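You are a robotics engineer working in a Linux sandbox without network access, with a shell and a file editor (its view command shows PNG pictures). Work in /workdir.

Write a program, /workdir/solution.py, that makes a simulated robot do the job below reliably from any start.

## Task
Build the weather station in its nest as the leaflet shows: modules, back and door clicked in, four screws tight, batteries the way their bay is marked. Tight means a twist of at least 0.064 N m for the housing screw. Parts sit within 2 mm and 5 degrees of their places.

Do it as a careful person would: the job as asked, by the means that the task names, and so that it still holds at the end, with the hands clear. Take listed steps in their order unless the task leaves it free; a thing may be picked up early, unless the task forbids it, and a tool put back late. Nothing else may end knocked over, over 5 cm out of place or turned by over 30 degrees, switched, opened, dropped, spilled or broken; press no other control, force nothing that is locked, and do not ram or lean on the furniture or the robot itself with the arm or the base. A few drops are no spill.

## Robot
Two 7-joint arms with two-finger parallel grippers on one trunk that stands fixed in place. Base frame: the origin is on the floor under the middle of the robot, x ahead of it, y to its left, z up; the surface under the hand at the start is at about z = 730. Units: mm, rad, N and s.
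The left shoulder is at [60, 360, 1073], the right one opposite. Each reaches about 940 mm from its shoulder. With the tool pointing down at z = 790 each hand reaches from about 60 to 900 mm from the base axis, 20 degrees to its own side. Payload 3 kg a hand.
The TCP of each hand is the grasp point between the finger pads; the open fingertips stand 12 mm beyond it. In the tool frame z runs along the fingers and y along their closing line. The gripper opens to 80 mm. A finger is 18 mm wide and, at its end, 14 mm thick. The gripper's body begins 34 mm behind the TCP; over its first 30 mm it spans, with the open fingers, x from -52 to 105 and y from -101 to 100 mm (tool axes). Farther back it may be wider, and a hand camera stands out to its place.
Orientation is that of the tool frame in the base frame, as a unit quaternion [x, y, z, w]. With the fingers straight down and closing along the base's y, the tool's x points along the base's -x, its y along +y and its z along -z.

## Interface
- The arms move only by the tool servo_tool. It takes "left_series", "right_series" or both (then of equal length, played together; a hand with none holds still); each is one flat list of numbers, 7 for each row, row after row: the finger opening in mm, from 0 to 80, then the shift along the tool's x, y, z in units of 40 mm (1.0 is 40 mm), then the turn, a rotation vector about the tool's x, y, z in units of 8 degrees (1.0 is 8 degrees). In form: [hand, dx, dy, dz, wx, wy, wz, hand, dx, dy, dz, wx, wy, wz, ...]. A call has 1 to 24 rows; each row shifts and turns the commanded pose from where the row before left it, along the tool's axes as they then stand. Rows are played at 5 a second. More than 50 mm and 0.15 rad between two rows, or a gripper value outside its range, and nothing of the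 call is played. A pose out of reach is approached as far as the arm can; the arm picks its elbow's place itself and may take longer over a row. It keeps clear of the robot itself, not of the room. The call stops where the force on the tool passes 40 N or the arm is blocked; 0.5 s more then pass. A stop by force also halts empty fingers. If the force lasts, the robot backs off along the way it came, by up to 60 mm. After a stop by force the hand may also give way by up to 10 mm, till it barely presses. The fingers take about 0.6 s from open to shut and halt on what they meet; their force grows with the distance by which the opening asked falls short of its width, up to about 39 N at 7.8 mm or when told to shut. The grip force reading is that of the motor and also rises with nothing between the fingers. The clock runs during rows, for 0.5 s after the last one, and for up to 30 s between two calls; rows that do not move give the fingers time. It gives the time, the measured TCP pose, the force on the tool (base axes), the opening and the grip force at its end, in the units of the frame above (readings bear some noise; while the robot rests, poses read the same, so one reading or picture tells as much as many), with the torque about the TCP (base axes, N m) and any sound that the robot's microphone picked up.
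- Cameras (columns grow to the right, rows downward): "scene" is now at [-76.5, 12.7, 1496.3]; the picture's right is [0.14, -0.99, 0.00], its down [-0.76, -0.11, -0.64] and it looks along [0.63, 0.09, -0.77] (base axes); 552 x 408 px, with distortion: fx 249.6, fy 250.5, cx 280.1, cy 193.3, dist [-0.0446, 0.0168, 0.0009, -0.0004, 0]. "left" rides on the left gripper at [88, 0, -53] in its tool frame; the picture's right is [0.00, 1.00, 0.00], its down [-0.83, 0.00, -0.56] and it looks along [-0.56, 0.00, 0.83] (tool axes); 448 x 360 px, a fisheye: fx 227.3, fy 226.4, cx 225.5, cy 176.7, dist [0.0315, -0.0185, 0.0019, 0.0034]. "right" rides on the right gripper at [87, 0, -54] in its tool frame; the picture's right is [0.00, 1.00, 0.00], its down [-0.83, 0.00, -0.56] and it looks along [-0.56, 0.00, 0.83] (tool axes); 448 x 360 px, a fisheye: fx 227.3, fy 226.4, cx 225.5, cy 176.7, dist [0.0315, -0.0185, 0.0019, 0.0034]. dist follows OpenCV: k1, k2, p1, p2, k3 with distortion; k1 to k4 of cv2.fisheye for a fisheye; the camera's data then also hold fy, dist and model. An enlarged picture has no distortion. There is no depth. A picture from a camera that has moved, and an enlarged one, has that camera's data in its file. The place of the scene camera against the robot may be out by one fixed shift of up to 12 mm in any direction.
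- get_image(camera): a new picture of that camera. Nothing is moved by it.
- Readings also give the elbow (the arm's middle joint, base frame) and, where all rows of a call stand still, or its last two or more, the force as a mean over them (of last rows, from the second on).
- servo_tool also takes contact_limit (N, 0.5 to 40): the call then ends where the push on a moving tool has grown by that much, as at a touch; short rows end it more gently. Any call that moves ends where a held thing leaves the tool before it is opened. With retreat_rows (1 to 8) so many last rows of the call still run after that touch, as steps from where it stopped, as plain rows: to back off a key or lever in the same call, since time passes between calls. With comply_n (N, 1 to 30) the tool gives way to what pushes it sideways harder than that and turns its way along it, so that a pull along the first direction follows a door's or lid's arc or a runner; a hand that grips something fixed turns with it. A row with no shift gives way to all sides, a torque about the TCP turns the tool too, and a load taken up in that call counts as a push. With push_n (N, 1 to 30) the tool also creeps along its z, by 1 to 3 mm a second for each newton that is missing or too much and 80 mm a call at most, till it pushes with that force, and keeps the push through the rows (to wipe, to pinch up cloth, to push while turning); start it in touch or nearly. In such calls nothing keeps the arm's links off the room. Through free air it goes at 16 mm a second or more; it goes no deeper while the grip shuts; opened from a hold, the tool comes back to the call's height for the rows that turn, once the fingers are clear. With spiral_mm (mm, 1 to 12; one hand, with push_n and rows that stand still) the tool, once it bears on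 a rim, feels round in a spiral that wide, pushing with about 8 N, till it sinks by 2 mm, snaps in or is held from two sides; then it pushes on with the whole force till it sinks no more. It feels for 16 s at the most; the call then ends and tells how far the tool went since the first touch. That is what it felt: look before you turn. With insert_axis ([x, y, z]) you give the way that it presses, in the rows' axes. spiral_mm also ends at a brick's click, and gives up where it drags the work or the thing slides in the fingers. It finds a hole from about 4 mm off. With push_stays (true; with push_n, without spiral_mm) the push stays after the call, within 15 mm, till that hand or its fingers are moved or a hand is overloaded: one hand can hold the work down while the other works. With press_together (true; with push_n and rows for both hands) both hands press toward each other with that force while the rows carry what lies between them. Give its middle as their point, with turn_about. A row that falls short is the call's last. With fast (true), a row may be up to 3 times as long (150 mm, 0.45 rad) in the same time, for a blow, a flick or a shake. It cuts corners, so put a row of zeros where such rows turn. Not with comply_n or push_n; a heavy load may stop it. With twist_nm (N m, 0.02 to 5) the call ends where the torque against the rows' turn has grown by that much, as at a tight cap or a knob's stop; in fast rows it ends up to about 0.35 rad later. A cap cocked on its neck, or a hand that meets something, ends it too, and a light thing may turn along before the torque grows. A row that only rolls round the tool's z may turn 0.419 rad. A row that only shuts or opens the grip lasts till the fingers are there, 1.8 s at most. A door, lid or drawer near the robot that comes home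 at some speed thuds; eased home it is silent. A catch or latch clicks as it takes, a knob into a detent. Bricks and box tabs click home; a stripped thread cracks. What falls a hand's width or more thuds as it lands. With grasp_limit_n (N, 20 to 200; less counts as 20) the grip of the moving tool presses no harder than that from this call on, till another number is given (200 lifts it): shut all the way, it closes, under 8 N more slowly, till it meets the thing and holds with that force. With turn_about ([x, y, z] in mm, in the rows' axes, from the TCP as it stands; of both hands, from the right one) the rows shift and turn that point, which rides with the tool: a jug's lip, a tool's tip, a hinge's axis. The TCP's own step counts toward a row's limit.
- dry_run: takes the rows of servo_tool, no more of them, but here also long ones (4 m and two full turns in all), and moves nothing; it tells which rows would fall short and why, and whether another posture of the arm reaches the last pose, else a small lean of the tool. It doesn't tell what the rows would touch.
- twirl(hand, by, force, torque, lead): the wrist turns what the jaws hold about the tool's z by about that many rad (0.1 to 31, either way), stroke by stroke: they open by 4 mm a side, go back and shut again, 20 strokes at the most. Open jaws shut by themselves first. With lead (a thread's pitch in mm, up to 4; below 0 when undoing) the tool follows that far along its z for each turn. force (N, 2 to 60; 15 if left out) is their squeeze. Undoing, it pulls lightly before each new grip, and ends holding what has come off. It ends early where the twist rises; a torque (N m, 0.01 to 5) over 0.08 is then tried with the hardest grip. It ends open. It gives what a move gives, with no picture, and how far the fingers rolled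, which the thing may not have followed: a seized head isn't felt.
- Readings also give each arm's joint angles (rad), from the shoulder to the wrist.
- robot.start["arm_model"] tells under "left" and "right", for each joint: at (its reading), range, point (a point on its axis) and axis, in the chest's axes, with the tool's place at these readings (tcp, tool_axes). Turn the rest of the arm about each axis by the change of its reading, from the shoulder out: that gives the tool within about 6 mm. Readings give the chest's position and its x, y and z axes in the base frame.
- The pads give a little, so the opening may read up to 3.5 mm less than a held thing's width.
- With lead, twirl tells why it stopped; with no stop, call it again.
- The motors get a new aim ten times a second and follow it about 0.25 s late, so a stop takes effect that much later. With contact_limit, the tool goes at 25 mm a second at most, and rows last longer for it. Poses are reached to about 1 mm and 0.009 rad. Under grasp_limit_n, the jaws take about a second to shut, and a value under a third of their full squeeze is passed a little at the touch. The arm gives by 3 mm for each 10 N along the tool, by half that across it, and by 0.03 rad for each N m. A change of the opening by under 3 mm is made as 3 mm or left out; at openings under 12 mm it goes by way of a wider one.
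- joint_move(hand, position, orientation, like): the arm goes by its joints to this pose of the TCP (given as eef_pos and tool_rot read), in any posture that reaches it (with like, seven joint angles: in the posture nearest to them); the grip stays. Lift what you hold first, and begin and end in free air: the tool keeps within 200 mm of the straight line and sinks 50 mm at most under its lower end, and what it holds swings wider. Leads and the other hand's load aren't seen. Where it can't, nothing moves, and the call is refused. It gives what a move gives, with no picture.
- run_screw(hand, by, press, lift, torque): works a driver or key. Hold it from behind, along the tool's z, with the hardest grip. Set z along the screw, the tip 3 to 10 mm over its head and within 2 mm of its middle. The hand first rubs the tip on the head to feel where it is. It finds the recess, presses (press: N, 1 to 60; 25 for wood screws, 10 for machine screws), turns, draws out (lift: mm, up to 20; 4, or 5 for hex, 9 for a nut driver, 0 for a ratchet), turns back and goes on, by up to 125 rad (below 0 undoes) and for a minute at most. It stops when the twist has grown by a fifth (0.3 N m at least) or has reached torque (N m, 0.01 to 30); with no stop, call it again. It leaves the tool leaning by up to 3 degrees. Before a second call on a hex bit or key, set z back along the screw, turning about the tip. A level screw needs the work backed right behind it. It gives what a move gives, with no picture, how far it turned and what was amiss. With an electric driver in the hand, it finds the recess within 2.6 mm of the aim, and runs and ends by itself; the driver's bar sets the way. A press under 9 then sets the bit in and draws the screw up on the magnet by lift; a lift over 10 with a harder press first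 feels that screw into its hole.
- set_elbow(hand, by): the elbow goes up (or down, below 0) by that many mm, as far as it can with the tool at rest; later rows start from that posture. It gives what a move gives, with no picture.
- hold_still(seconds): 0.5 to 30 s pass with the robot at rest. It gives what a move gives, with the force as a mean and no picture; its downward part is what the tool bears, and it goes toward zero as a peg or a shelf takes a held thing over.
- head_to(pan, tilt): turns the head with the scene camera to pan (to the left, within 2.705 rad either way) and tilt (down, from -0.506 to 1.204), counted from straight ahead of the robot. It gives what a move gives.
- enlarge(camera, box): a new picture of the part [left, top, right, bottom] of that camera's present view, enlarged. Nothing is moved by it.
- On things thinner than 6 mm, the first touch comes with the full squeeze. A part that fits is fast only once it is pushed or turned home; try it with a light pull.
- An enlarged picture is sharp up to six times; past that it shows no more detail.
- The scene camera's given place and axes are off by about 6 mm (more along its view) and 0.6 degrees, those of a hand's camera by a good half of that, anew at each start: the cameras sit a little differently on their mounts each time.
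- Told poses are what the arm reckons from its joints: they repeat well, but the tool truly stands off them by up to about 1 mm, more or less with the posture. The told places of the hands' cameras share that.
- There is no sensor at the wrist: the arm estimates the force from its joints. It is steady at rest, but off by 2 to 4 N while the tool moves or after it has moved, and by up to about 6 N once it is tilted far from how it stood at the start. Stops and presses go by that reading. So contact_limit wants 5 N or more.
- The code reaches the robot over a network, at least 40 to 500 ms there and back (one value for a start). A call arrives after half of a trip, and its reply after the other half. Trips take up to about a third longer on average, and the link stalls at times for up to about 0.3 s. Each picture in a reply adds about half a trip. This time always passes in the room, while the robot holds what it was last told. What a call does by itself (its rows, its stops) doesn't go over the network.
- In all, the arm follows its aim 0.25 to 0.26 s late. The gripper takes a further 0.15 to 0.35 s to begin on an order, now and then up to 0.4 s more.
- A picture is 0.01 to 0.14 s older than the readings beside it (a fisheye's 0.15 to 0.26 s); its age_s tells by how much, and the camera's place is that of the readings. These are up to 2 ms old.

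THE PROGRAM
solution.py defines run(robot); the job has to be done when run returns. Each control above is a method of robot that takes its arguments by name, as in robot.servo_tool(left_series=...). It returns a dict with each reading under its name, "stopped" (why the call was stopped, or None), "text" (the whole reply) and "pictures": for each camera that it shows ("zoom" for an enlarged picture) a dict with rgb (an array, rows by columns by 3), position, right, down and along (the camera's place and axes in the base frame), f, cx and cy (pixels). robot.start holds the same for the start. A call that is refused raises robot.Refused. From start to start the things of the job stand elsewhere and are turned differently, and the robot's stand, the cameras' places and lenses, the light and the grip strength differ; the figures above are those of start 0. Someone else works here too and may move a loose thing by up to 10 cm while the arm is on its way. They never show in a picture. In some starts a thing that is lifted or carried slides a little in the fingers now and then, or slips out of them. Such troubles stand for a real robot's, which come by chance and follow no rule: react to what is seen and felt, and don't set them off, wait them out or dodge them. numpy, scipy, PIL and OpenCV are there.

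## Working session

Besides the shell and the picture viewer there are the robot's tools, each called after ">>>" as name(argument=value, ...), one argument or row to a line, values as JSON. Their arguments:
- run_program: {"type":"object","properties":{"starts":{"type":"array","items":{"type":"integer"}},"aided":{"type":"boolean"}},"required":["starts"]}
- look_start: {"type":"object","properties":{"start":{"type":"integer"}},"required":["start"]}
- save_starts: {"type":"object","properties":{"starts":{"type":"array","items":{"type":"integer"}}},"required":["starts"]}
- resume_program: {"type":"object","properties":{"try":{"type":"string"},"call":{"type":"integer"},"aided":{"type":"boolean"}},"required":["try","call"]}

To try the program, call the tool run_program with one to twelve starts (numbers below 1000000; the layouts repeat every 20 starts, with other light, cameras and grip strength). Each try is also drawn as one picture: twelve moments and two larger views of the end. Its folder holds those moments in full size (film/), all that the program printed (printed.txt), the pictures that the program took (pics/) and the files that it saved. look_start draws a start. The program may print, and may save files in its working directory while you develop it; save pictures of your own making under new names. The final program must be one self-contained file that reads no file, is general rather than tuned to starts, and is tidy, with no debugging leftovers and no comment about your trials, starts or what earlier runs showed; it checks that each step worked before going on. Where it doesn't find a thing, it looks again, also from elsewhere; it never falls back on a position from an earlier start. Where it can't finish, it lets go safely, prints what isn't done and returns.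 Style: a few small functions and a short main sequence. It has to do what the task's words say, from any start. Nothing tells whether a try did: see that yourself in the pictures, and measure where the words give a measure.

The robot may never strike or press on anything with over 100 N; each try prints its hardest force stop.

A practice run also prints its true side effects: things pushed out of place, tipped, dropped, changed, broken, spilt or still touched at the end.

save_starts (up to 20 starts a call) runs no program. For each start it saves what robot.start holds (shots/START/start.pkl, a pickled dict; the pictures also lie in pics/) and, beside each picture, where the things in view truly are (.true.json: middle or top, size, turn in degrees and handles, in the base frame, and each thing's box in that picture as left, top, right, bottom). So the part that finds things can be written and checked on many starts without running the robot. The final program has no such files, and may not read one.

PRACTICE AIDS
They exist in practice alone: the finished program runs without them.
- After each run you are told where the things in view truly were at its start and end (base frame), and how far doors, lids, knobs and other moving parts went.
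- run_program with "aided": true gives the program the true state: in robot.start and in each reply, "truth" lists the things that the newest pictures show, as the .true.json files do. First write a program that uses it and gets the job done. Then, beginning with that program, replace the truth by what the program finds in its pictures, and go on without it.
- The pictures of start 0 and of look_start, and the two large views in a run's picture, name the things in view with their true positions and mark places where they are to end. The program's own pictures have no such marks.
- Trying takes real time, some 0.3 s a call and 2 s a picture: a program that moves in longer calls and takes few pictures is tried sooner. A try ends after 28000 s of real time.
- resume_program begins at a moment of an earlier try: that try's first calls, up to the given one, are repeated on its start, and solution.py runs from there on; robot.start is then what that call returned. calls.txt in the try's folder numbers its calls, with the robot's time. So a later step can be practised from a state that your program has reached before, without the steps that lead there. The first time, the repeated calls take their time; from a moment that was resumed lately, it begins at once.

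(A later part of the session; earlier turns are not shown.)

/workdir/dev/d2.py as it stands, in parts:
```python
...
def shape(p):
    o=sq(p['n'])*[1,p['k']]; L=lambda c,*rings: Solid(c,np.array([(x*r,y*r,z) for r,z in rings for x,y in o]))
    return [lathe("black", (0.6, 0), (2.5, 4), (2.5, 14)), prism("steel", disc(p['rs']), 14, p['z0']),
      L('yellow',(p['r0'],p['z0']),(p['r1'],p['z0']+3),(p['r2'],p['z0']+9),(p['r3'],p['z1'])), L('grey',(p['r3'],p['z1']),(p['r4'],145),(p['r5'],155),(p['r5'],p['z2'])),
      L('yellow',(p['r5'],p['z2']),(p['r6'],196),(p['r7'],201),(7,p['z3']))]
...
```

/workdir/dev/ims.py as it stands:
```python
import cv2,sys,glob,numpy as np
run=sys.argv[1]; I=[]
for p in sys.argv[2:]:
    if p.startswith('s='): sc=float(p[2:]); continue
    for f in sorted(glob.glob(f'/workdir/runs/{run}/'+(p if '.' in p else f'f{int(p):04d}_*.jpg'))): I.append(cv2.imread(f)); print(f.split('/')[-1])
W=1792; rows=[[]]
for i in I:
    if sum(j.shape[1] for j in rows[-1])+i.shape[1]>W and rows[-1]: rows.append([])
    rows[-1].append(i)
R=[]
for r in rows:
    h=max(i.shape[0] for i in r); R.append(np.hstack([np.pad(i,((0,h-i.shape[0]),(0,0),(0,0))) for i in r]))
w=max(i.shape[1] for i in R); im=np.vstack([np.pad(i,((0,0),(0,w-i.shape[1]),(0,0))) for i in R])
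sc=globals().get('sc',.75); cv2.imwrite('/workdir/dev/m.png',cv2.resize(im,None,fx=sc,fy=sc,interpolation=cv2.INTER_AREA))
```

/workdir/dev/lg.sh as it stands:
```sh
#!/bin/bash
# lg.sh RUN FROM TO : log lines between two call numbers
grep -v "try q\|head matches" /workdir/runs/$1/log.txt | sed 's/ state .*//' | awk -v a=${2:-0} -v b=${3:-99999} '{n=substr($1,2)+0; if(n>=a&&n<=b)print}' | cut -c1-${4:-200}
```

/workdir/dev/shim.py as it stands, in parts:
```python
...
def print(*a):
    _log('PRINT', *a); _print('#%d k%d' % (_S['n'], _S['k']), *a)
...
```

```bash
cd /workdir && dev/lg.sh 057_start305 1480 1675 330 | grep -v "hand matches" | cut -c1-330 | tail -42
```

```text
#1608 2467s   gripped left screwdriver pass w 28.3 slip [ 0.8  0.  -0.1] [-0.  -0.1  0. ]
#1610 2469s   fit check_load DRIVER q0.86 moved [-0.   0.4 -0.3] [0.  0.8 0.5]
#1610 2469s     slip [ 0.9  0.1 -0.1] [0.  0.7 0.5] w 28.3 TRUE d=[-0.6  0.7 -3.8] yaw-86.0 tilt2
#1622 2492s   lower right left 0.8 err [-0.8  0.6  0.8] [-0.1  0.1  0.2] [567.8  16.3 978.6] lean[-3.6  0.4] yaw90 F [1.0, -1.2, -1.1]
#1623 2493s   gripped right screwdriver fit w 32.6 slip [0.6 0.  0.9] [0.  0.1 0. ]
#1627 2502s   POSTURE left [380.5 520.6 950.8] lean[-0.  -0.1] yaw-30 [-2.676, 0.648, 2.126, 2.773, -0.721, 0.888, -0.464] [-48.0, 493.0, 1350.9]
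#1628 2508s     joint_move left  [380.2, 520.8, 950.8] F [2.9, 0.5, -0.6] T [0.17, 0.33, -0.08] 
#1631 2510s   fit check_load DRIVER q0.55 moved [ 0.   0.2 -0.3] [-0.5  0.7 -0.1]
#1631 2510s     slip [-0.2 -0.3  0.6] [-0.5  0.8 -0.1] w 32.6 TRUE d=[ 1.  -4.5  1.1] yaw97.0 tilt87
#1635 2516s   fit locate BACK q0.81 moved [-0.1  0.1 -0.1] [-0.1 -0.   0.2] [668.2 -75.5 755.8] lean[0.  0.2] yaw0.1 TRUE d=[ 0.3 -0.5 -0.2] yaw-90.0 tilt0
#1637 2518s   lower right left 0.4 err [-0.7  0.4  0.4] [ 0.1 -0.1 -0. ] [ 696.6 -169.   966.2] lean[ 0.1 -0.1] yaw95 F [0.9, -1.8, -1.2]
#1638 2572s     run_screw right  [695.3, -170.8, 957.9] F [0.5, -2.4, 0.1] T [-0.12, -0.05, -0.02] turned: 6.51 | stopped: the twist has grown
#1638 2572s   DROVE [ 28. -96.] aside (0, 0) tip in tool axes [-0.1  1.2  0.7] the twist has grown true [696.0, -171.0, 777.0]
#1640 2573s   fit check_load DRIVER q0.72 moved [-0.3  0.   0. ] [-0.2  0.6 -0.1]
#1640 2573s     slip [-0.4 -0.2  0.9] [-0.2  0.7 -0.1] w 32.6 TRUE d=[-2.8 -1.5  0.3] yaw11.0 tilt87
#1644 2584s   POSTURE left [566.7  71.6 930. ] lean[-90.    0.4] yaw-90 [2.239, -1.07, -1.958, 2.192, 1.082, 0.723, -2.555] [301.1, 541.8, 1197.1]
#1651 2591s   lower left left 0.4 err [-0.3  0.4 -0.2] [-0.2 -0.3 -0. ] [567.7  12.3 929.4] lean[-90.1   0. ] yaw-91 F [4.0, -1.8, 2.4]
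#1652 2592s   gripped left screwdriver pass w 27.6 slip [-0.1  0.  -0.3] [-0.   0.1  0. ]
#1658 2607s     servo_tool left  [525.0, -117.0, 919.8] F [2.5, -0.3, 0.7] T [0.02, 0.19, -0.19] left hand out of reach, approached as far as the arm can: row 6 (row 6: joint 1 at its end (1 is at the shoulder); short by 4.0 mm and 0.087 rad)
#1659 2607s     servo_tool left  [524.8, -116.6, 918.1] F [1.2, -0.7, -0.7] T [-0.11, 0.06, -0.08] left hand out of reach, approached as far as the arm can: row 1 (row 1: joint 1 at its end (1 is at the shoulder); short by 27.0 mm and 0.087 rad)
#1660 2608s     servo_tool left  [524.2, -116.6, 917.3] F [1.1, -0.5, -1.4] T [-0.05, 0.12, -0.09] left hand out of reach, approached as far as the arm can: row 1 (row 1: joint 1 at its end (1 is at the shoulder); short by 27.0 mm and 0.087 rad)
#1661 2609s     servo_tool left  [524.0, -116.9, 916.5] F [2.1, -0.2, 0.1] T [0.07, 0.12, 0.02] left hand out of reach, approached as far as the arm can: row 1 (row 1: joint 1 at its end (1 is at the shoulder); short by 27.0 mm and 0.087 rad)
#1662 2610s     servo_tool left  [524.1, -116.6, 914.9] F [2.7, -1.0, -0.5] T [0.05, 0.18, 0.05] left hand out of reach, approached as far as the arm can: row 1 (row 1: joint 1 at its end (1 is at the shoulder); short by 27.0 mm and 0.087 rad)
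#1662 2610s PRINT Trying again: the left hand fell short of its aim.
#1663 2610s   fit check_load DRIVER q0.79 moved [-0.   0.4 -0.7] [-0.   2.2  0.7]
#1663 2610s     slip [ 0.3  0.1 -0.2] [-0.   2.3  0.7] w 27.6 TRUE d=[-0.5 -0.3 -2.4] yaw-69.0 tilt11
#1664 2611s     servo_tool left  [523.8, -116.2, 914.5] F [2.2, -1.4, -0.5] T [0.06, 0.04, -0.1] left hand out of reach, approached as far as the arm can: row 1 (row 1: joint 1 at its end (1 is at the shoulder); short by 24.0 mm and 0.087 rad)
#1665 2612s     servo_tool left  [523.7, -115.3, 913.2] F [1.4, 0.4, -0.7] T [-0.21, 0.04, -0.05] left hand out of reach, approached as far as the arm can: row 1 (row 1: joint 1 at its end (1 is at the shoulder); short by 26.0 mm and 0.105 rad)
#1666 2612s     servo_tool left  [523.6, -115.5, 911.8] F [1.7, 0.3, -0.4] T [-0.07, 0.07, 0.02] left hand out of reach, approached as far as the arm can: row 1 (row 1: joint 1 at its end (1 is at the shoulder); short by 26.0 mm and 0.087 rad)
#1667 2613s     servo_tool left  [524.6, -115.3, 910.7] F [1.8, 0.9, -0.5] T [-0.11, 0.15, 0.01] left hand out of reach, approached as far as the arm can: row 1 (row 1: joint 1 at its end (1 is at the shoulder); short by 26.0 mm and 0.087 rad)
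#1668 2614s     servo_tool left  [524.9, -114.4, 909.3] F [1.7, -0.5, 0.0] T [-0.04, -0.08, 0.01] left hand out of reach, approached as far as the arm can: row 1 (row 1: joint 1 at its end (1 is at the shoulder); short by 25.0 mm and 0.087 rad)
#1668 2614s PRINT Trying again: the left hand fell short of its aim.
#1669 2614s   fit check_load DRIVER q0.78 moved [-0.   0.4 -0.8] [-0.   2.3  0.7]
#1669 2614s     slip [ 0.3  0.1 -0.2] [-0.   2.3  0.7] w 27.6 TRUE d=[-1.2 -0.3 -3.2] yaw-70.0 tilt10
#1670 2615s     servo_tool left  [524.9, -114.4, 909.4] F [1.6, -0.5, 0.0] T [-0.04, -0.09, 0.02] left hand out of reach, approached as far as the arm can: row 1 (row 1: joint 1 at its end (1 is at the shoulder); short by 24.0 mm and 0.087 rad)
#1671 2616s     servo_tool left  [524.9, -114.4, 909.1] F [1.7, -0.4, -0.1] T [-0.04, -0.07, 0.01] left hand out of reach, approached as far as the arm can: row 1 (row 1: joint 1 at its end (1 is at the shoulder); short by 25.0 mm and 0.087 rad)
#1672 2617s     servo_tool left  [524.7, -114.4, 907.8] F [2.0, -1.0, 0.8] T [-0.07, 0.01, 0.04] left hand out of reach, approached as far as the arm can: row 1 (row 1: joint 1 at its end (1 is at the shoulder); short by 25.0 mm and 0.087 rad)
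#1673 2617s     servo_tool left  [525.0, -113.3, 906.5] F [2.0, -1.4, 0.4] T [-0.02, 0.0, 0.01] left hand out of reach, approached as far as the arm can: row 1 (row 1: joint 1 at its end (1 is at the shoulder); short by 25.0 mm and 0.087 rad)
#1674 2618s     servo_tool left  [525.6, -113.3, 905.3] F [2.6, -0.7, 0.1] T [-0.03, 0.18, -0.08] left hand out of reach, approached as far as the arm can: row 1 (row 1: joint 1 at its end (1 is at the shoulder); short by 24.0 mm and 0.087 rad)
#1674 2618s PRINT Trying again: the left hand fell short of its aim.
#1675 2618s   fit check_load DRIVER q0.75 moved [ 0.   0.4 -0.8] [-0.   2.2  0.6]
#1675 2618s     slip [ 0.4  0.1 -0.2] [-0.   2.3  0.6] w 27.6 TRUE d=[-0.6 -0.3 -3.1] yaw-71.0 tilt10
```

```bash
cd /workdir && dev/lg.sh 057_start311 1370 1500 230 | cut -c1-230 | head -50; dev/lg.sh 057_start305 590 790 200 | grep "TAKE\|lower\|gripped\|PRINT\|fit take\|identify"
```

```text
#1370 2114s   hand matches 0.06[840. 234.] 0.00[636. 183.]
#1373 2121s   hand matches 0.27[ 550. -348.] 0.08[ 551. -325.] 0.08[ 568. -325.] 0.05[ 401. -282.]
#1377 2125s   identify right BATTERY s0.27 q0.50 [ 553.3 -348.1  741.9] lean[-63.8  45. ] yaw154.7 TRUE d=[-1.5  1.1 -0. ] yaw61.0 tilt48
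#1379 2129s   hand matches 0.12[ 844. -431.] 0.06[ 820. -465.]
#1383 2133s   identify right BATTERY s0.12 q0.46 [ 843.9 -429.3  758.3] lean[ -0.5 -74.1] yaw-90.5 TRUE d=[288.5 -80.3  16.4] yaw61.0 tilt48
#1386 2141s   hand matches 0.08[404. 600.] 0.07[475. 488.] 0.06[455. 489.] 0.05[402. 517.]
#1388 2144s   hand matches 0.25[812. 555.] 0.16[746. 576.] 0.15[746. 519.] 0.14[772. 630.]
#1392 2149s   identify left BATTERY s0.25 q0.58 [813.6 556.7 744.9] lean[-90.3   0.2] yaw-177.5 TRUE d=[204.6 414.1 -25.1] yaw-90.0 tilt0
#1394 2155s  TAKE battery shift left pitch -20 placer None twist 50 stretch 630 open 59
#1399 2162s   fit take BATTERY q0.36 moved [ 4.1  0.1 -5.3] [-1.6  1.2 -1.2] [817.7 556.8 739.7] lean[-91.9   2. ] yaw-177.4 TRUE d=[208.7 414.1 -30.3] yaw-90.0 tilt0
#1409 2174s   lower left left 0.4 err [ 0.3 -0.5  0.4] [ 0.  -0.2 -0.1] [803.9 551.  748.6] lean[  6.4 -19.1] yaw19 F [-1.5, 2.0, -1.2]
#1411 2177s PRINT Trying again: the battery was not gripped.
#1412 2178s MOUNT 13 battery
#1414 2182s   hand matches 0.15[815. 557.] 0.14[816. 579.] 0.13[727. 630.] 0.12[769. 517.]
#1418 2186s   identify left BATTERY s0.00 q0.26 [814.2 557.1 740.6] lean[-93.6  30.2] yaw165.3 TRUE d=[205.3 414.5 -29.4] yaw-90.0 tilt0
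#1418 2186s   identify left BATTERY s0.15 q0.38 [813.4 560.8 742.2] lean[ 89.8 -10.7] yaw-5.4 TRUE d=[204.3 417.4 -27.8] yaw-90.0 tilt0
#1422 2192s   identify left BATTERY s0.14 q0.50 [812.1 577.  745. ] lean[-89.5  11.4] yaw174.0 TRUE d=[203.1 434.4 -25. ] yaw-90.0 tilt0
#1424 2198s  TAKE battery shift left pitch -10 placer None twist 31 stretch 664 open 60
#1429 2205s   fit take BATTERY q0.39 moved [ 1.7  2.3 -1.1] [0.4 0.9 0.2] [813.8 579.4 743.9] lean[-89.2  11.1] yaw175.1 TRUE d=[204.8 436.7 -26.1] yaw-90.0 tilt0
#1438 2215s   lower left left 0.4 err [-0.4 -0.3  0.4] [-0.   0.  -0.3] [802.6 578.5 751.7] lean[  0.5 -10. ] yaw3 F [0.1, 3.0, 0.1]
#1440 2217s PRINT Trying again: the battery was not gripped.
#1441 2219s MOUNT 13 battery
#1443 2222s   hand matches 0.22[817. 583.] 0.17[816. 562.] 0.15[763. 532.] 0.13[772. 535.]
#1447 2227s   identify left BATTERY s0.00 q0.50 [814.2 581.2 743.7] lean[-89.6  18.9] yaw169.3 TRUE d=[205.2 438.5 -26.3] yaw-90.0 tilt0
#1447 2227s   identify left BATTERY s0.22 q0.58 [813.4 581.  744.4] lean[-89.3  18.5] yaw168.6 TRUE d=[204.5 438.3 -25.6] yaw-90.0 tilt0
#1449 2233s  TAKE battery shift left pitch -10 placer None twist 27 stretch 667 open 60
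#1454 2240s   fit take BATTERY q0.37 moved [2.1 2.6 0.2] [1.1 0.4 0.8] [815.5 583.5 744.7] lean[-88.6  17.1] yaw170.1 TRUE d=[206.6 440.9 -25.3] yaw-90.0 tilt0
#1463 2250s   lower left left -0.2 err [-0.6  0.4 -0.2] [ 0.  -0.3  0.3] [804.2 584.2 751.3] lean[ -0.1 -10.3] yaw-1 F [-0.3, 2.9, 1.0]
#1465 2253s PRINT Trying again: the battery was not gripped.
#1466 2255s MOUNT 13 battery
#1468 2258s   hand matches 0.18[817. 585.] 0.17[815. 562.] 0.14[743. 703.] 0.13[772. 534.]
#1472 2263s   identify left BATTERY s0.00 q0.44 [814.7 583.9 743. ] lean[-89.4  20.4] yaw167.3 TRUE d=[205.7 441.3 -27. ] yaw-90.0 tilt0
#1472 2263s   identify left BATTERY s0.18 q0.54 [815.4 584.1 742.3] lean[-88.6  18.2] yaw168.4 TRUE d=[206.4 441.4 -27.7] yaw-90.0 tilt0
#1474 2269s  TAKE battery shift left pitch 30 placer None twist 123 stretch 619 open 55
#1479 2277s   fit take BATTERY q0.16 moved [-4.1 -1.1  2. ] [ 0.2 -0.1  0.1] [811.2 583.  744.4] lean[-88.4  18.1] yaw168.3 TRUE d=[202.3 440.4 -25.6] yaw-90.0 tilt0
#1479 2277s PRINT Trying again: the battery is no longer where it was.
#1479 2277s MOUNT 13 battery
#1482 2285s   hand matches 0.22[815. 586.] 0.18[814. 564.] 0.13[725. 631.] 0.13[741. 706.]
#1486 2289s   identify left BATTERY s0.00 q0.31 [819.4 585.4 738.2] lean[-88.6  17.7] yaw169.5 TRUE d=[210.5 442.8 -31.8] yaw-90.0 tilt0
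#1486 2289s   identify left BATTERY s0.22 q0.51 [821.2 581.9 744.7] lean[-88.9  19.6] yaw-178.1 TRUE d=[212.3 439.3 -25.3] yaw-90.0 tilt0
#1488 2296s  TAKE battery shift left pitch -20 placer None twist 36 stretch 645 open 59
#1493 2302s   fit take BATTERY q0.34 moved [ 6.2  2.3 -5.1] [ 0.9 -1.1  0.5] [827.4 584.2 739.6] lean[-88.   18.6] yaw-178.3 TRUE d=[218.5 441.6 -30.4] yaw-90.0 tilt0
#604 752s   identify right PRESSURE s0.31 q1.08 [ 629.5 -497.4  730.2] lean[0.3 0.2] yaw19.8 TRUE d=[-0.5 -0.5 -0.1] yaw-70.0 tilt0
#604 752s   identify right PRESSURE s0.16 q0.51 [ 627.4 -484.8  739. ] lean[85.4 -0. ] yaw2.7 TRUE d=[-2.6  6.4  3.4] yaw-70.0 tilt0
#604 752s   identify right PRESSURE s0.09 q0.27 [ 632.8 -507.1  741.6] lean[-77.3 -31.6] yaw-161.5 TRUE d=[ 0.7 -4.8  6.2] yaw-70.0 tilt0
#608 760s  TAKE pressure module fit right pitch 0 placer right twist 78 stretch 512 open 24
#613 767s   fit take PRESSURE q0.97 moved [ 0.2  0.4 -0.4] [ 0.4 -0.9 -0.7] [ 629.8 -497.   729.8] lean[ 0.7 -0.7] yaw19.1 TRUE d=[-0.3 -0.  -0.5] yaw-70.0 tilt0
#623 778s   lower right left 3.2 err [ 0.1 -0.5  3.3] [-0.1  0.1  0.3] [ 629.8 -497.5  750.5] lean[-0.1  0.1] yaw109 F [-2.1, -2.8, 0.8]
#623 778s PRINT Trying again: the fingers have no room at the pressure module.
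#630 790s   identify right PRESSURE s0.00 q0.93 [ 629.8 -497.4  729.9] lean[0.9 0.2] yaw19.9 TRUE d=[-0.2 -0.5 -0.3] yaw-70.0 tilt0
#630 790s   identify right PRESSURE s0.29 q1.07 [ 629.8 -497.3  730. ] lean[1.  0.2] yaw19.9 TRUE d=[-0.2 -0.4 -0.3] yaw-70.0 tilt0
#630 790s   identify right PRESSURE s0.15 q0.49 [ 627.6 -484.9  739.3] lean[86.2  1.4] yaw2.8 TRUE d=[-2.3  6.4  3.6] yaw-70.0 tilt0
#630 790s   identify right PRESSURE s0.08 q0.29 [ 633.1 -507.2  742.4] lean[-79.4 -32.3] yaw-161.2 TRUE d=[ 0.9 -4.9  6.8] yaw-70.0 tilt0
#632 796s  TAKE pressure module shift right pitch 0 placer None twist 39 stretch 512 open 29
#637 801s   fit take PRESSURE q0.99 moved [-0.1  0.2 -0.2] [-0.3 -0.1  0.4] [ 629.7 -497.2  729.7] lean[0.7 0.1] yaw20.3 TRUE d=[-0.3 -0.3 -0.5] yaw-70.0 tilt0
#646 811s   lower right left -0.5 err [-0.6 -0.3 -0.5] [-0.2  0.  -0. ] [ 626.4 -505.   742.2] lean[-0.2  0. ] yaw70 F [-0.4, -0.5, 0.4]
#648 814s PRINT Trying again: the pressure module was not gripped.
#656 826s   identify right PRESSURE s0.00 q0.88 [ 632.2 -492.9  730.5] lean[1.9 0.3] yaw16.0 TRUE d=[ 0.3 -0.1  0.3] yaw-74.0 tilt0
#656 826s   identify right PRESSURE s0.34 q1.03 [ 632.2 -492.9  730.6] lean[1.9 0.3] yaw15.9 TRUE d=[ 0.2 -0.1  0.3] yaw-74.0 tilt0
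#656 826s   identify right PRESSURE s0.08 q0.32 [ 622.2 -490.6  735.9] lean[45.2 74.9] yaw53.4 TRUE d=[-4.9 -0.6  0.1] yaw-74.0 tilt0
#656 826s   identify right PRESSURE s0.09 q0.38 [ 643.6 -489.4  739.9] lean[ 24.3 -77.4] yaw-59.7 TRUE d=[6.2 1.9 4.8] yaw-74.0 tilt0
#660 834s  TAKE pressure module fit right pitch 0 placer right twist 16 stretch 513 open 24
#665 841s   fit take PRESSURE q0.93 moved [ 0.4  0.1 -0.3] [-0.5 -0.2  0.2] [ 632.6 -492.9  730.3] lean[1.4 0.1] yaw-74.0 TRUE d=[ 0.6 -0.   0. ] yaw-74.0 tilt0
#675 852s   lower right left 2.4 err [-0.  -0.4  2.4] [ 0.2 -0.1  0.1] [ 632.6 -493.4  750.1] lean[ 0.2 -0.1] yaw16 F [-0.2, -1.5, -0.2]
#675 852s PRINT Trying again: the fingers have no room at the pressure module.
#682 861s   identify right PRESSURE s0.00 q0.88 [ 632.4 -493.   730. ] lean[1.7 0.7] yaw15.6 TRUE d=[ 0.5 -0.2 -0.2] yaw-74.0 tilt0
#682 861s   identify right PRESSURE s0.32 q1.03 [ 632.4 -493.   730.1] lean[1.5 0.6] yaw15.6 TRUE d=[ 0.5 -0.2 -0.2] yaw-74.0 tilt0
#682 861s   identify right PRESSURE s0.10 q0.47 [ 647.9 -491.2  734. ] lean[ 22.7 -96.2] yaw-66.2 TRUE d=[10.3  0.5 -2.9] yaw-74.0 tilt0
#682 861s   identify right PRESSURE s0.09 q0.35 [ 621.4 -489.7  741.4] lean[41.9 73.3] yaw52.0 TRUE d=[-5.6  0.5  6. ] yaw-74.0 tilt0
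#686 869s  TAKE pressure module fit right pitch 0 placer right twist 74 stretch 514 open 24
#691 876s   fit take PRESSURE q0.97 moved [ 0.1 -0.1  0.4] [-1.  -0.3  0.2] [ 632.5 -493.3  730.5] lean[0.5 0.3] yaw15.8 TRUE d=[ 0.6 -0.3  0.2] yaw-74.0 tilt0
#701 887s   lower right left 2.5 err [0.1 0.2 2.6] [-0.2 -0.   0. ] [ 632.7 -493.1  750.5] lean[-0.2 -0. ] yaw106 F [-0.4, -1.1, -1.5]
#701 887s PRINT Trying again: the fingers have no room at the pressure module.
#708 899s   identify right PRESSURE s0.00 q0.89 [ 632.3 -493.1  730.3] lean[1.7 0.7] yaw15.6 TRUE d=[ 0.4 -0.2  0. ] yaw-74.0 tilt0
#708 899s   identify right PRESSURE s0.34 q1.04 [ 632.3 -493.1  730.3] lean[1.5 0.6] yaw15.7 TRUE d=[ 0.3 -0.2  0.1] yaw-74.0 tilt0
#708 899s   identify right PRESSURE s0.09 q0.35 [ 622.4 -491.   735.3] lean[40.6 75.7] yaw55.9 TRUE d=[-4.5 -0.7 -0.3] yaw-74.0 tilt0
#712 906s  TAKE pressure module fit right pitch 0 placer right twist 16 stretch 513 open 24
#717 913s   fit take PRESSURE q0.93 moved [ 0.3  0.3 -0.3] [ 0.1 -0.2  0.7] [ 632.6 -492.8  730.1] lean[1.6 0.4] yaw-73.5 TRUE d=[ 0.6  0.1 -0.2] yaw-74.0 tilt0
#727 924s   lower right left 2.8 err [-0.2  0.1  2.9] [-0.2  0.1 -0. ] [ 632.4 -492.8  750.4] lean[-0.2  0.1] yaw16 F [-0.7, -0.6, -2.3]
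#727 924s PRINT Trying again: the fingers have no room at the pressure module.
#734 933s   identify right PRESSURE s0.00 q0.87 [ 632.4 -492.9  730.2] lean[1.6 0.7] yaw15.6 TRUE d=[ 0.5 -0.1 -0.1] yaw-74.0 tilt0
#734 933s   identify right PRESSURE s0.32 q1.03 [ 632.4 -492.9  730.2] lean[1.5 0.6] yaw15.7 TRUE d=[ 0.5 -0.1 -0. ] yaw-74.0 tilt0
#734 933s   identify right PRESSURE s0.10 q0.46 [ 617.5 -490.6  748.6] lean[-5.6 81.7] yaw74.2 TRUE d=[-8.8  2.8 13.4] yaw-74.0 tilt0
#734 933s   identify right PRESSURE s0.09 q0.37 [ 644.2 -490.   739.6] lean[ 19.9 -79.4] yaw-71.3 TRUE d=[6.7 1.6 4.4] yaw-74.0 tilt0
#736 939s  TAKE pressure module shift right pitch 0 placer None twist 33 stretch 515 open 29
#741 945s   fit take PRESSURE q0.96 moved [ 0.2 -0.  -0.1] [-0.6 -0.3  0.3] [ 632.6 -493.   730.1] lean[0.9 0.3] yaw16.0 TRUE d=[ 0.6 -0.1 -0.1] yaw-74.0 tilt0
#750 954s   lower right left 7.2 err [-0.3  0.4  7.2] [-0.1 -0.1 -0.1] [ 633.9 -489.1  750.1] lean[-0.1 -0.1] yaw66 F [-0.5, -0.6, 2.5]
#752 957s PRINT Trying again: the pressure module was not gripped.
#760 969s   identify right PRESSURE s0.00 q0.25 [ 637.1 -490.5  730.4] lean[ 1.4 -2.9] yaw2.5 TRUE d=[ 0.8 10.3  0.1] yaw-109.0 tilt0
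#760 969s   identify right PRESSURE s0.41 q1.08 [ 636.1 -501.7  729.8] lean[-0.1  0.1] yaw70.9 TRUE d=[ 0.1 -0.7 -0.4] yaw-109.0 tilt0
#760 969s   identify right PRESSURE s0.12 q0.39 [ 646.7 -505.3  741.7] lean[-29.6 -82.5] yaw-107.8 TRUE d=[ 5.3 -2.4  5.9] yaw-109.0 tilt0
#760 969s   identify right PRESSURE s0.08 q0.28 [ 631.2 -496.5  732. ] lean[57.7 59.9] yaw48.0 TRUE d=[-0.7  0.5 -3.3] yaw-109.0 tilt0
#762 975s  TAKE pressure module shift right pitch 0 placer None twist 90 stretch 525 open 28
#767 982s   fit take PRESSURE q0.99 moved [-0.4  0.2  0.9] [ 0.4 -0.4  0.4] [ 635.7 -501.5  730.7] lean[ 0.3 -0.3] yaw71.2 TRUE d=[-0.3 -0.5  0.5] yaw-109.0 tilt0
#776 991s   lower right left -0.3 err [ 0.2  0.6 -0.3] [0.  0.  0.4] [ 640.  -507.5  743.4] lean[-0. -0.] yaw-58 F [0.4, -1.5, -2.0]
#777 992s   gripped right pressure module shift w 18.7 slip [-0.4  0.  -0.2] [0.  0.1 0. ]
#787 1006s   lower right left 2.2 err [-0.2  0.1  2.1] [-0.4  0.3  0.4] [517.4 101.1 751.8] lean[-0.2  0.3] yaw91 F [-0.6, -1.1, -0.8]
```

```bash
cd /workdir && f() { dev/lg.sh 057_start$1 $2 $3 215 | grep "TAKE\|lower\|gripped\|PRINT\|fit take\|stops\|reach" | sed 's/ err \[[^]]*\] \[[^]]*\]//; s/moved \[[^]]*\] \[[^]]*\]//'; echo; }; grep "stops so far" runs/057_start300/log.txt | head -1 | cut -c1-250; f 304 455 530; f 304 1150 1300; f 306 415 470; f 306 690 750; f 308 1340 1470; f 310 450 500
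```

```text
#1284 2038s     servo_tool right  [418.0, 15.0, 754.6] F [-2.9, -0.4, -0.1] T [-0.12, -0.23, 0.03] stops so far: 1, the hardest at 40 N | stopped in row 1 (right hand): the force on the tool passed its limit at 40 N (the readings are from after the s
#470 556s  TAKE radio module shift left pitch -10 placer None twist 16 stretch 705 open 44
#475 564s   fit take RADIO q0.98  [799.9  -0.8 737.6] lean[ 0.4 -0.3] yaw65.9 TRUE d=[ 0.9  0.1 -0.4] yaw-25.0 tilt0
#484 575s   lower left left -0.0 [792.3  10.2 751.9] lean[-8.  -5.6] yaw-54 F [-0.9, -0.4, -1.7]
#486 578s PRINT Trying again: the radio module was not gripped.
#496 599s  TAKE radio module shift left pitch -20 placer None twist 18 stretch 694 open 44
#501 607s   fit take RADIO q0.95  [802.2 -16.5 738.1] lean[0.7 0.1] yaw67.0 TRUE d=[0.2 0.4 0.1] yaw-23.0 tilt0
#510 618s   lower left left 0.7 [797.   -9.  754.1] lean[-15.7 -11.9] yaw-53 F [-0.4, -2.2, 0.4]
#511 620s   gripped left radio module shift w 33.7 slip [1.7 0.  3.4] [ 0. 20.  0.]
#521 632s   lower left left 2.6 [518.9 151.8 754. ] lean[-16.7  -6.5] yaw-69 F [-0.1, 0.7, 1.1]

#1166 1628s  TAKE screw shift right pitch 0 placer None twist 76 stretch 516 open 17
#1171 1635s   fit take SCREW q0.53  [550.8 -30.7 739.7] lean[ 9.3 79.5] yaw83.3 TRUE d=[0.6 0.4 0.1] yaw-130.0 tilt80
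#1178 1643s   lower right left 10.0 [551.8 -33.1 761.2] lean[ 0.  -0.1] yaw3 F [0.0, 0.4, 1.3]
#1178 1643s PRINT Trying again: the fingers have no room at the screw.
#1187 1658s  TAKE screw shift right pitch 0 placer None twist 45 stretch 525 open 22
#1192 1665s   fit take SCREW q0.55  [550.9 -30.9 739.7] lean[ 9.9 79.4] yaw82.9 TRUE d=[0.8 0.1 0. ] yaw-130.0 tilt80
#1199 1673s   lower right left 9.9 [562.4 -30.8 760.9] lean[-0.1  0.1] yaw33 F [-0.2, -1.1, 2.7]
#1199 1673s PRINT Trying again: the fingers have no room at the screw.
#1208 1687s  TAKE screw shift right pitch 0 placer None twist 35 stretch 522 open 25
#1213 1695s   fit take SCREW q0.50  [551.3 -30.7 739.7] lean[11.4 79.2] yaw81.8 TRUE d=[1.1 0.2 0.1] yaw-130.0 tilt80
#1218 1701s     servo_tool right  [561.6, -30.4, 773.6] F [0.2, -1.2, -0.6] T [0.03, 0.28, 0.0] stops so far: 1, the hardest at 41 N | stopped in row 2 (right hand): the force on the tool passed its limit at 41 N (t
#1218 1701s PRINT Trying again: the right hand was stopped: stopped in row 2 (right hand): the force on the tool passed its limit at 41 N (the readings are from after the stop); the commanded pose is now the measure
#1227 1749s  TAKE screw shift right pitch 0 placer None twist 84 stretch 526 open 17
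#1232 1777s   fit take SCREW q0.66  [551.4 -30.9 739.7] lean[10.8 79.3] yaw82.2 TRUE d=[1.2 0.  0.1] yaw-130.0 tilt80
#1239 1786s   lower right left 9.9 [565.9 -32.8 761. ] lean[ 0.3 -0.2] yaw162 F [-1.2, 0.2, 0.0]
#1239 1786s PRINT Trying again: the fingers have no room at the screw.
#1248 1838s     joint_move right  [378.0, -519.4, 949.0] F [-2.0, 0.0, -0.6] T [-0.14, -0.08, 0.04] stops so far: 1, the hardest at 41 N
#1252 1868s  TAKE screw pass right pitch 0 placer left twist 86 stretch 515 open 13
#1258 1926s   fit take SCREW q0.49  [551.1 -30.7 739.6] lean[10.1 79.4] yaw82.7 TRUE d=[0.9 0.3 0. ] yaw-130.0 tilt80
#1264 1935s   lower right left 11.0 [548.6 -29.9 761.2] lean[-0. -0.] yaw-7 F [-1.7, 0.7, 0.8]
#1264 1935s PRINT Trying again: the fingers have no room at the screw.
#1273 1983s  TAKE screw shift right pitch 0 placer None twist 6 stretch 522 open 25
#1278 2013s   fit take SCREW q0.52  [551.1 -29.9 739.7] lean[10.9 79.3] yaw82.2 TRUE d=[0.9 1.  0. ] yaw-130.0 tilt80
#1286 2024s   lower right left 0.7 [559.1 -31.6 751.6] lean[0.5 0.1] yaw72 F [-0.7, 2.7, -1.4]
#1287 2025s   gripped right screw shift w 15.3 slip [-0.5  0.   0.6] [0.  0.5 0. ]
#1297 2046s   lower right left 1.2 [519.4 152.4 751.5] lean[ 0.9 -0.1] yaw93 F [-0.4, 0.1, 1.2]

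#420 610s  TAKE radio module shift right pitch -10 placer None twist 57 stretch 633 open 44
#425 618s   fit take RADIO q0.97  [ 781.9 -269.8  736.1] lean[ 0.  23.9] yaw-127.6 TRUE d=[-0.3  0.2 -0.5] yaw140.0 tilt23
#438 637s   lower right left -0.1 [ 793.8 -270.9  743.8] lean[ -0.9 -10.1] yaw-5 F [0.6, -2.3, -2.1]
#440 640s PRINT Trying again: the radio module was not gripped.
#449 657s  TAKE radio module shift right pitch 0 placer None twist 41 stretch 636 open 39
#454 666s   fit take RADIO q0.89  [ 767.  -271.7  738. ] lean[0.3 1.5] yaw-138.6 TRUE d=[ 0.1  0.3 -0. ] yaw132.0 tilt0
#464 679s   lower right left 0.1 [ 766.3 -272.4  750.8] lean[0.3 0.1] yaw11 F [-0.1, -0.9, -0.5]
#465 680s   gripped right radio module shift w 17.2 slip [-0.9  0.   0.2] [0.  0.4 0. ]

#706 1059s  TAKE screw pass left pitch 0 placer right twist 10 stretch 594 open 13
#712 1073s   fit take SCREW q0.42  [ 511.8 -138.3  739.7] lean[ 76.6 -23.1] yaw-16.8 TRUE d=[0.6 0.2 0.1] yaw136.0 tilt80
#721 1086s   lower left left 3.1 [ 513.2 -137.1  754. ] lean[-0.  -0.2] yaw-107 F [-1.4, -0.7, 4.5]
#721 1086s PRINT Trying again: the fingers have no room at the screw.
#731 1108s  TAKE screw shift right pitch 0 placer None twist 73 stretch 425 open 25
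#736 1116s   fit take SCREW q0.76  [ 510.4 -137.7  739.7] lean[ 78.1 -17. ] yaw-12.3 TRUE d=[-0.3  0.6  0.1] yaw136.0 tilt80
#744 1127s   lower right left -0.1 [ 508.  -145.8  750.9] lean[ 0.2 -0.2] yaw-2 F [0.6, -2.7, -0.2]
#745 1129s   gripped right screw shift w 15.2 slip [-0.5 -0.  -0.1] [ 0.   0.2 -0. ]

#1349 2056s  TAKE battery fit right pitch 0 placer right twist 49 stretch 574 open 24
#1354 2062s   fit take BATTERY q0.80  [ 711.2 -388.9  745.3] lean[90.4  3.1] yaw5.3 TRUE d=[ 0.2 -0.2  0.3] yaw-88.0 tilt0
#1365 2074s   lower right left 2.7 [ 710.7 -388.4  758.4] lean[-0.3 -0. ] yaw92 F [1.8, 1.6, 2.1]
#1365 2074s PRINT Trying again: the fingers have no room at the battery.
#1374 2088s  TAKE battery shift right pitch 0 placer None twist 41 stretch 576 open 59
#1379 2095s   fit take BATTERY q0.74  [ 711.6 -388.9  744.6] lean[89.3  2.4] yaw3.8 TRUE d=[ 0.6 -0.3 -0.4] yaw-88.0 tilt0
#1389 2106s   lower right left 0.3 [ 711.6 -388.9  750.4] lean[-0.   0.1] yaw2 F [0.0, 2.1, 2.8]
#1390 2107s   gripped right battery shift w 49.7 slip [-0.2  0.   0.3] [-0.  -0.9 -0. ]
#1399 2119s   lower right left 0.7 [542.6 124.7 750.4] lean[0.3 0.2] yaw90 F [-1.0, 0.6, 3.2]
#1412 2141s  TAKE battery fit left pitch 0 placer left twist 72 stretch 462 open 24
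#1417 2148s   fit take BATTERY q0.65  [543.2 124.9 744.5] lean[-1.6 89.2] yaw90.6 TRUE d=[ 0.6 -0.1 -0.5] yaw1.0 tilt0
#1428 2160s   lower left left 3.3 [543.7 124.8 758.3] lean[-0.   0.1] yaw1 F [0.3, -2.0, -0.5]
#1428 2160s PRINT Trying again: the fingers have no room at the battery.
#1437 2175s  TAKE battery shift left pitch 0 placer None twist 18 stretch 464 open 59
#1442 2182s   fit take BATTERY q0.71  [542.7 125.2 745.1] lean[-0.7 90.4] yaw90.3 TRUE d=[0.1 0.2 0.1] yaw1.0 tilt0
#1452 2192s   lower left left -0.4 [543.4 125.2 750.5] lean[-0.1  0.1] yaw-90 F [1.9, -2.5, 1.3]
#1453 2194s   gripped left battery shift w 49.7 slip [-0.1  0.  -0.5] [-0.  0.  0.]
#1463 2205s   lower left left 1.9 [542.3 124.9 750.4] lean[0.5 0.2] yaw-71 F [-0.1, -0.2, 1.1]

#460 558s  TAKE radio module fit right pitch 0 placer right twist 125 stretch 516 open 40
#466 568s   fit take RADIO q1.00  [ 639.8 -478.   738.1] lean[0.4 0. ] yaw178.9 TRUE d=[-0.2 -0.   0.1] yaw89.0 tilt0
#474 578s   lower right left 9.2 [ 640.1 -478.1  764.5] lean[-0.3 -0.2] yaw-91 F [-0.8, 1.1, -0.3]
#474 578s PRINT Trying again: the fingers have no room at the radio module.
#483 592s  TAKE radio module shift right pitch 0 placer None twist 25 stretch 516 open 32
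#488 598s   fit take RADIO q0.97  [ 639.7 -477.8  738.2] lean[ 0.3 -0.2] yaw178.9 TRUE d=[-0.4  0.1  0.2] yaw89.0 tilt0
#497 608s   lower right left 0.3 [ 639.6 -477.9  751.4] lean[-0.4  0.1] yaw9 F [-0.2, 2.1, 0.0]
#498 610s   gripped right radio module shift w 17.2 slip [-0.1  0.   0.4] [-0.  -0.3  0. ]
```

```bash
cd /workdir && python3 dev/ims.py 057_start311 1377 1392 1383
```

```text
f1377_identify_BATTERY.jpg
f1392_identify_BATTERY.jpg
f1383_identify_BATTERY.jpg
```

View /workdir/dev/m.png

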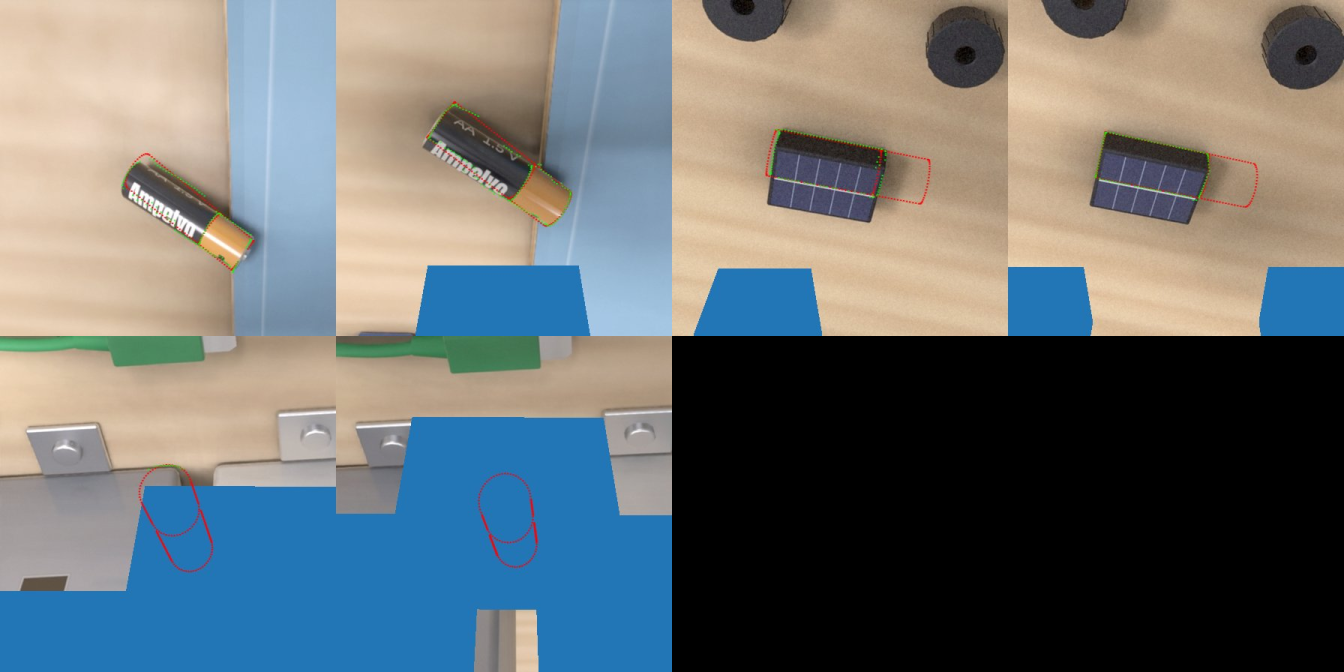

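```bash
cd /workdir && cat dev/k.py; dev/lg.sh 057_start308 1465 1560 215 | grep "TAKE\|lower\|gripped\|PRINT\|fit take\|stops\|reach" | cut -c1-170; grep -h -A4 "TAKE battery fit" runs/05[47]*/log.txt | grep "lower" | awk '{print $6, $(NF-8), $(NF-7), $(NF-6)}' | sort -n | tail -8
```

```text
from scipy.optimize import least_squares
import sys,glob,pickle,json,os
for _f in sorted(glob.glob('/workdir/src/[a-h]_*.py')): exec(compile(open(_f).read(),_f,'exec'))
np.set_printoptions(precision=2,suppress=True,linewidth=190)
def records(run):
    R=[]
    with open(f'/workdir/runs/{run}/keep.pkl','rb') as f:
        while True:
            try: R.append(pickle.load(f))
            except Exception: break
    calls=[int(l.split()[0]) for l in open(f'/workdir/runs/{run}/calls.txt') if 'enlarge' in l]
    pics=sorted(glob.glob(f'/workdir/runs/{run}/pics/*_zoom.png'),key=lambda p:int(os.path.basename(p).split('_')[0]))
    m=dict(zip(calls,pics))
    for r in R:
        r['run']=run
        for v in r['views']: v['file']=m.get(v['n'])
    return R
import functools
@functools.lru_cache(None)
def gain_of(run,cam):
    rgb=cv2.imread(sorted(glob.glob(f'{run}/pics/*_{cam}.png'),key=lambda p:int(os.path.basename(p).split('_')[0]))[-1])[...,::-1]
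    return balance(rgb)
def load(v,hide=True,corr=None):
    j=json.load(open(v['file'][:-3]+'json')); rgb=cv2.imread(v['file'])[...,::-1]
    rgb=balanced(rgb,gain_of(v['file'].split('/pics/')[0],v['cam']))
    view=View(tones(rgb),v['camera'] if corr is None else camera_of(j)@corr,j['f'],(j['cx'],j['cy']))
    view.told=v.get('shift',np.eye(4))@camera_of(j); view.tool=v['tool']; view.info=v
    if hide and v['cam']!='scene':
        c=view.camera; view.camera=view.told@(v['corr'] if corr is None else corr); view.hide(fingers(v['w']),v['tool']); view.camera=c
    return view
def rgb_of(view):
    L,a,b=np.moveaxis(np.nan_to_num(view.image,nan=-1),-1,0); rg=L+b/3
    return np.clip((np.exp(np.dstack([rg-b,rg-a/2,rg+a/2]))-.1)*255,0,255).astype(np.uint8)
def overlay(view,shape=None,pose=None,reach=.8,size=448,gamma=.7,text=''):
    im=(255*(rgb_of(view)/255.)**gamma).astype(np.uint8); k=size/im.shape[0]; im=cv2.resize(im,None,fx=k,fy=k,interpolation=cv2.INTER_CUBIC)
    if shape is not None:
        pts=outline_points(view,shape,pose,4*view.grain_at(apply(pose,corners_of(shape))))[0]
        for u in view.project(apply(pose,pts)): cv2.circle(im,tuple(np.int32(((u+.5)*k-.5)*16)),10,(0,0,255),-1,cv2.LINE_AA,4)
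        if reach:
            for u in find_edges(view,shape,pose,reach).found: cv2.circle(im,tuple(np.int32(((u+.5)*k-.5)*16)),8,(0,255,0),-1,cv2.LINE_AA,4)
    cv2.putText(im,text,(3,14),0,.45,(0,0,0),3); cv2.putText(im,text,(3,14),0,.45,(255,255,255),1)
    return im
def sheet(ims,cols,out='/workdir/dev/m.png'):
    h=max(i.shape[0] for i in ims); w=max(i.shape[1] for i in ims)
    ims=[np.pad(i,((0,h-i.shape[0]),(0,w-i.shape[1]),(0,0))) for i in ims]
    ims+= [ims[0]*0]*(-len(ims)%cols)
    cv2.imwrite(out,np.vstack([np.hstack(ims[i:i+cols]) for i in range(0,len(ims),cols)]))
def mk(e,D=np.eye(4),hide=True):
    p=e['pic']; v=View(tones(p['rgb']),camera_of(p)@D,p['f'],(p['cx'],p['cy']))
    if hide: v.hide(fingers(e['w']),e['pose'])
    return v
#1473 2220s  TAKE battery shift left pitch 0 placer None twist 10 stretch 464 open 60
#1478 2227s   fit take BATTERY q0.69 moved [-0.4 -0.3 -0.4] [-0.9  0.9 -0.7] [542.3 124.3 744.2] lean[-29.1  86.3] yaw109.4 TRUE d=[ 0.6 -0.6 -0.8] yaw19.0 tilt0
#1488 2238s   lower left left 0.6 err [-0.   0.2  0.6] [ 0.  -0.3  0.1] [542.1 124.4 750.7] lean[ 0.  -0.3] yaw-81 F [2.0, -0.4, 1.1]
#1489 2239s   gripped left battery shift w 50.8 slip [0.4 0.  0.3] [-0.  -0.5  0. ]
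#1499 2250s   lower left left 1.9 err [ 0.5 -0.2  2.1] [0.  0.3 0.3] [542.8 125.1 750.7] lean[0.9 0.6] yaw-71 F [0.2, -0.4, 0.1]
#1509 2264s  TAKE battery shift left pitch 0 placer None twist 29 stretch 462 open 55
#1514 2271s   fit take BATTERY q0.73 moved [-0.2 -0.3 -0.3] [-0.1  0.5  0. ] [541.4 125.1 744.9] lean[-45.   78.6] yaw117.2 TRUE d=[-0.3  0.3 -0.1] yaw30.0 tilt2
#1524 2282s   lower left left -0.2 err [ 0.4 -0.1 -0.2] [ 0.  -0.   0.1] [541.2 125.4 750.6] lean[-0.  0.] yaw-100 F [2.8, -0.4, -1.3]
#1525 2283s   gripped left battery shift w 12.9 slip [ 0.1  0.  -0.2] [ 0.  -0.2 -0. ]
#1535 2294s   lower left left 2.3 err [-0.3 -0.2  2.4] [-0.2  0.2 -0.1] [542.  125.1 750.4] lean[1.1 0.6] yaw-71 F [0.6, -2.9, 0.4]
#1549 2318s  TAKE battery fit right pitch 0 placer right twist 161 stretch 606 open 24
#1555 2328s   fit take BATTERY q0.88 moved [ 0.3 -0.2 -0.2] [ 0.  -0.8 -0.1] [542.5 124.5 745.1] lean[-85.5 -29.2] yaw-159.9 TRUE d=[-0.7 -0.1  0.1] yaw109.0 tilt0
0.5 752.1] lean[ 0.2
0.5 755.3] lean[ 0.1
0.5 ] lean[-0.3 0.
0.6 -288. 755.9] lean[-0.
0.6 -473.8 756.1] lean[0.3
0.6 755.5] lean[-0.1 -0.
2.7 758.4] lean[-0.3 -0.
3.3 124.8 758.3] lean[-0.
```

```bash
cd /workdir && sed -n 1392,1397p runs/057_start308/calls.txt; cat > dev/pic.py <<'E'
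import sys,glob,os,cv2,numpy as np
run=sys.argv[1]
calls=[int(l.split()[0]) for l in open(f'/workdir/runs/{run}/calls.txt') if 'enlarge' in l]
pics=sorted(glob.glob(f'/workdir/runs/{run}/pics/*_zoom.png'),key=lambda p:int(os.path.basename(p).split('_')[0]))
m=dict(zip(calls,pics)); ims=[]
for a in sys.argv[2:]:
    n=min(m,key=lambda c:abs(c-int(a))); print(n,m[n]); im=cv2.imread(m[n]); ims.append(cv2.resize(im,None,fx=560/im.shape[0],fy=560/im.shape[0],interpolation=cv2.INTER_CUBIC))
cv2.imwrite('/workdir/dev/m.png',np.hstack(ims))
E
python3 dev/pic.py 057_start308 1395 1403
```

```text
1392 2108.7 s enlarge
1393 2112.9 s servo_tool
1394 2113.9 s servo_tool
1395 2114.8 s servo_tool
1396 2115.8 s servo_tool
1397 2116.8 s servo_tool
1392 /workdir/runs/057_start308/pics/1461_zoom.png
1404 /workdir/runs/057_start308/pics/1473_zoom.png
```

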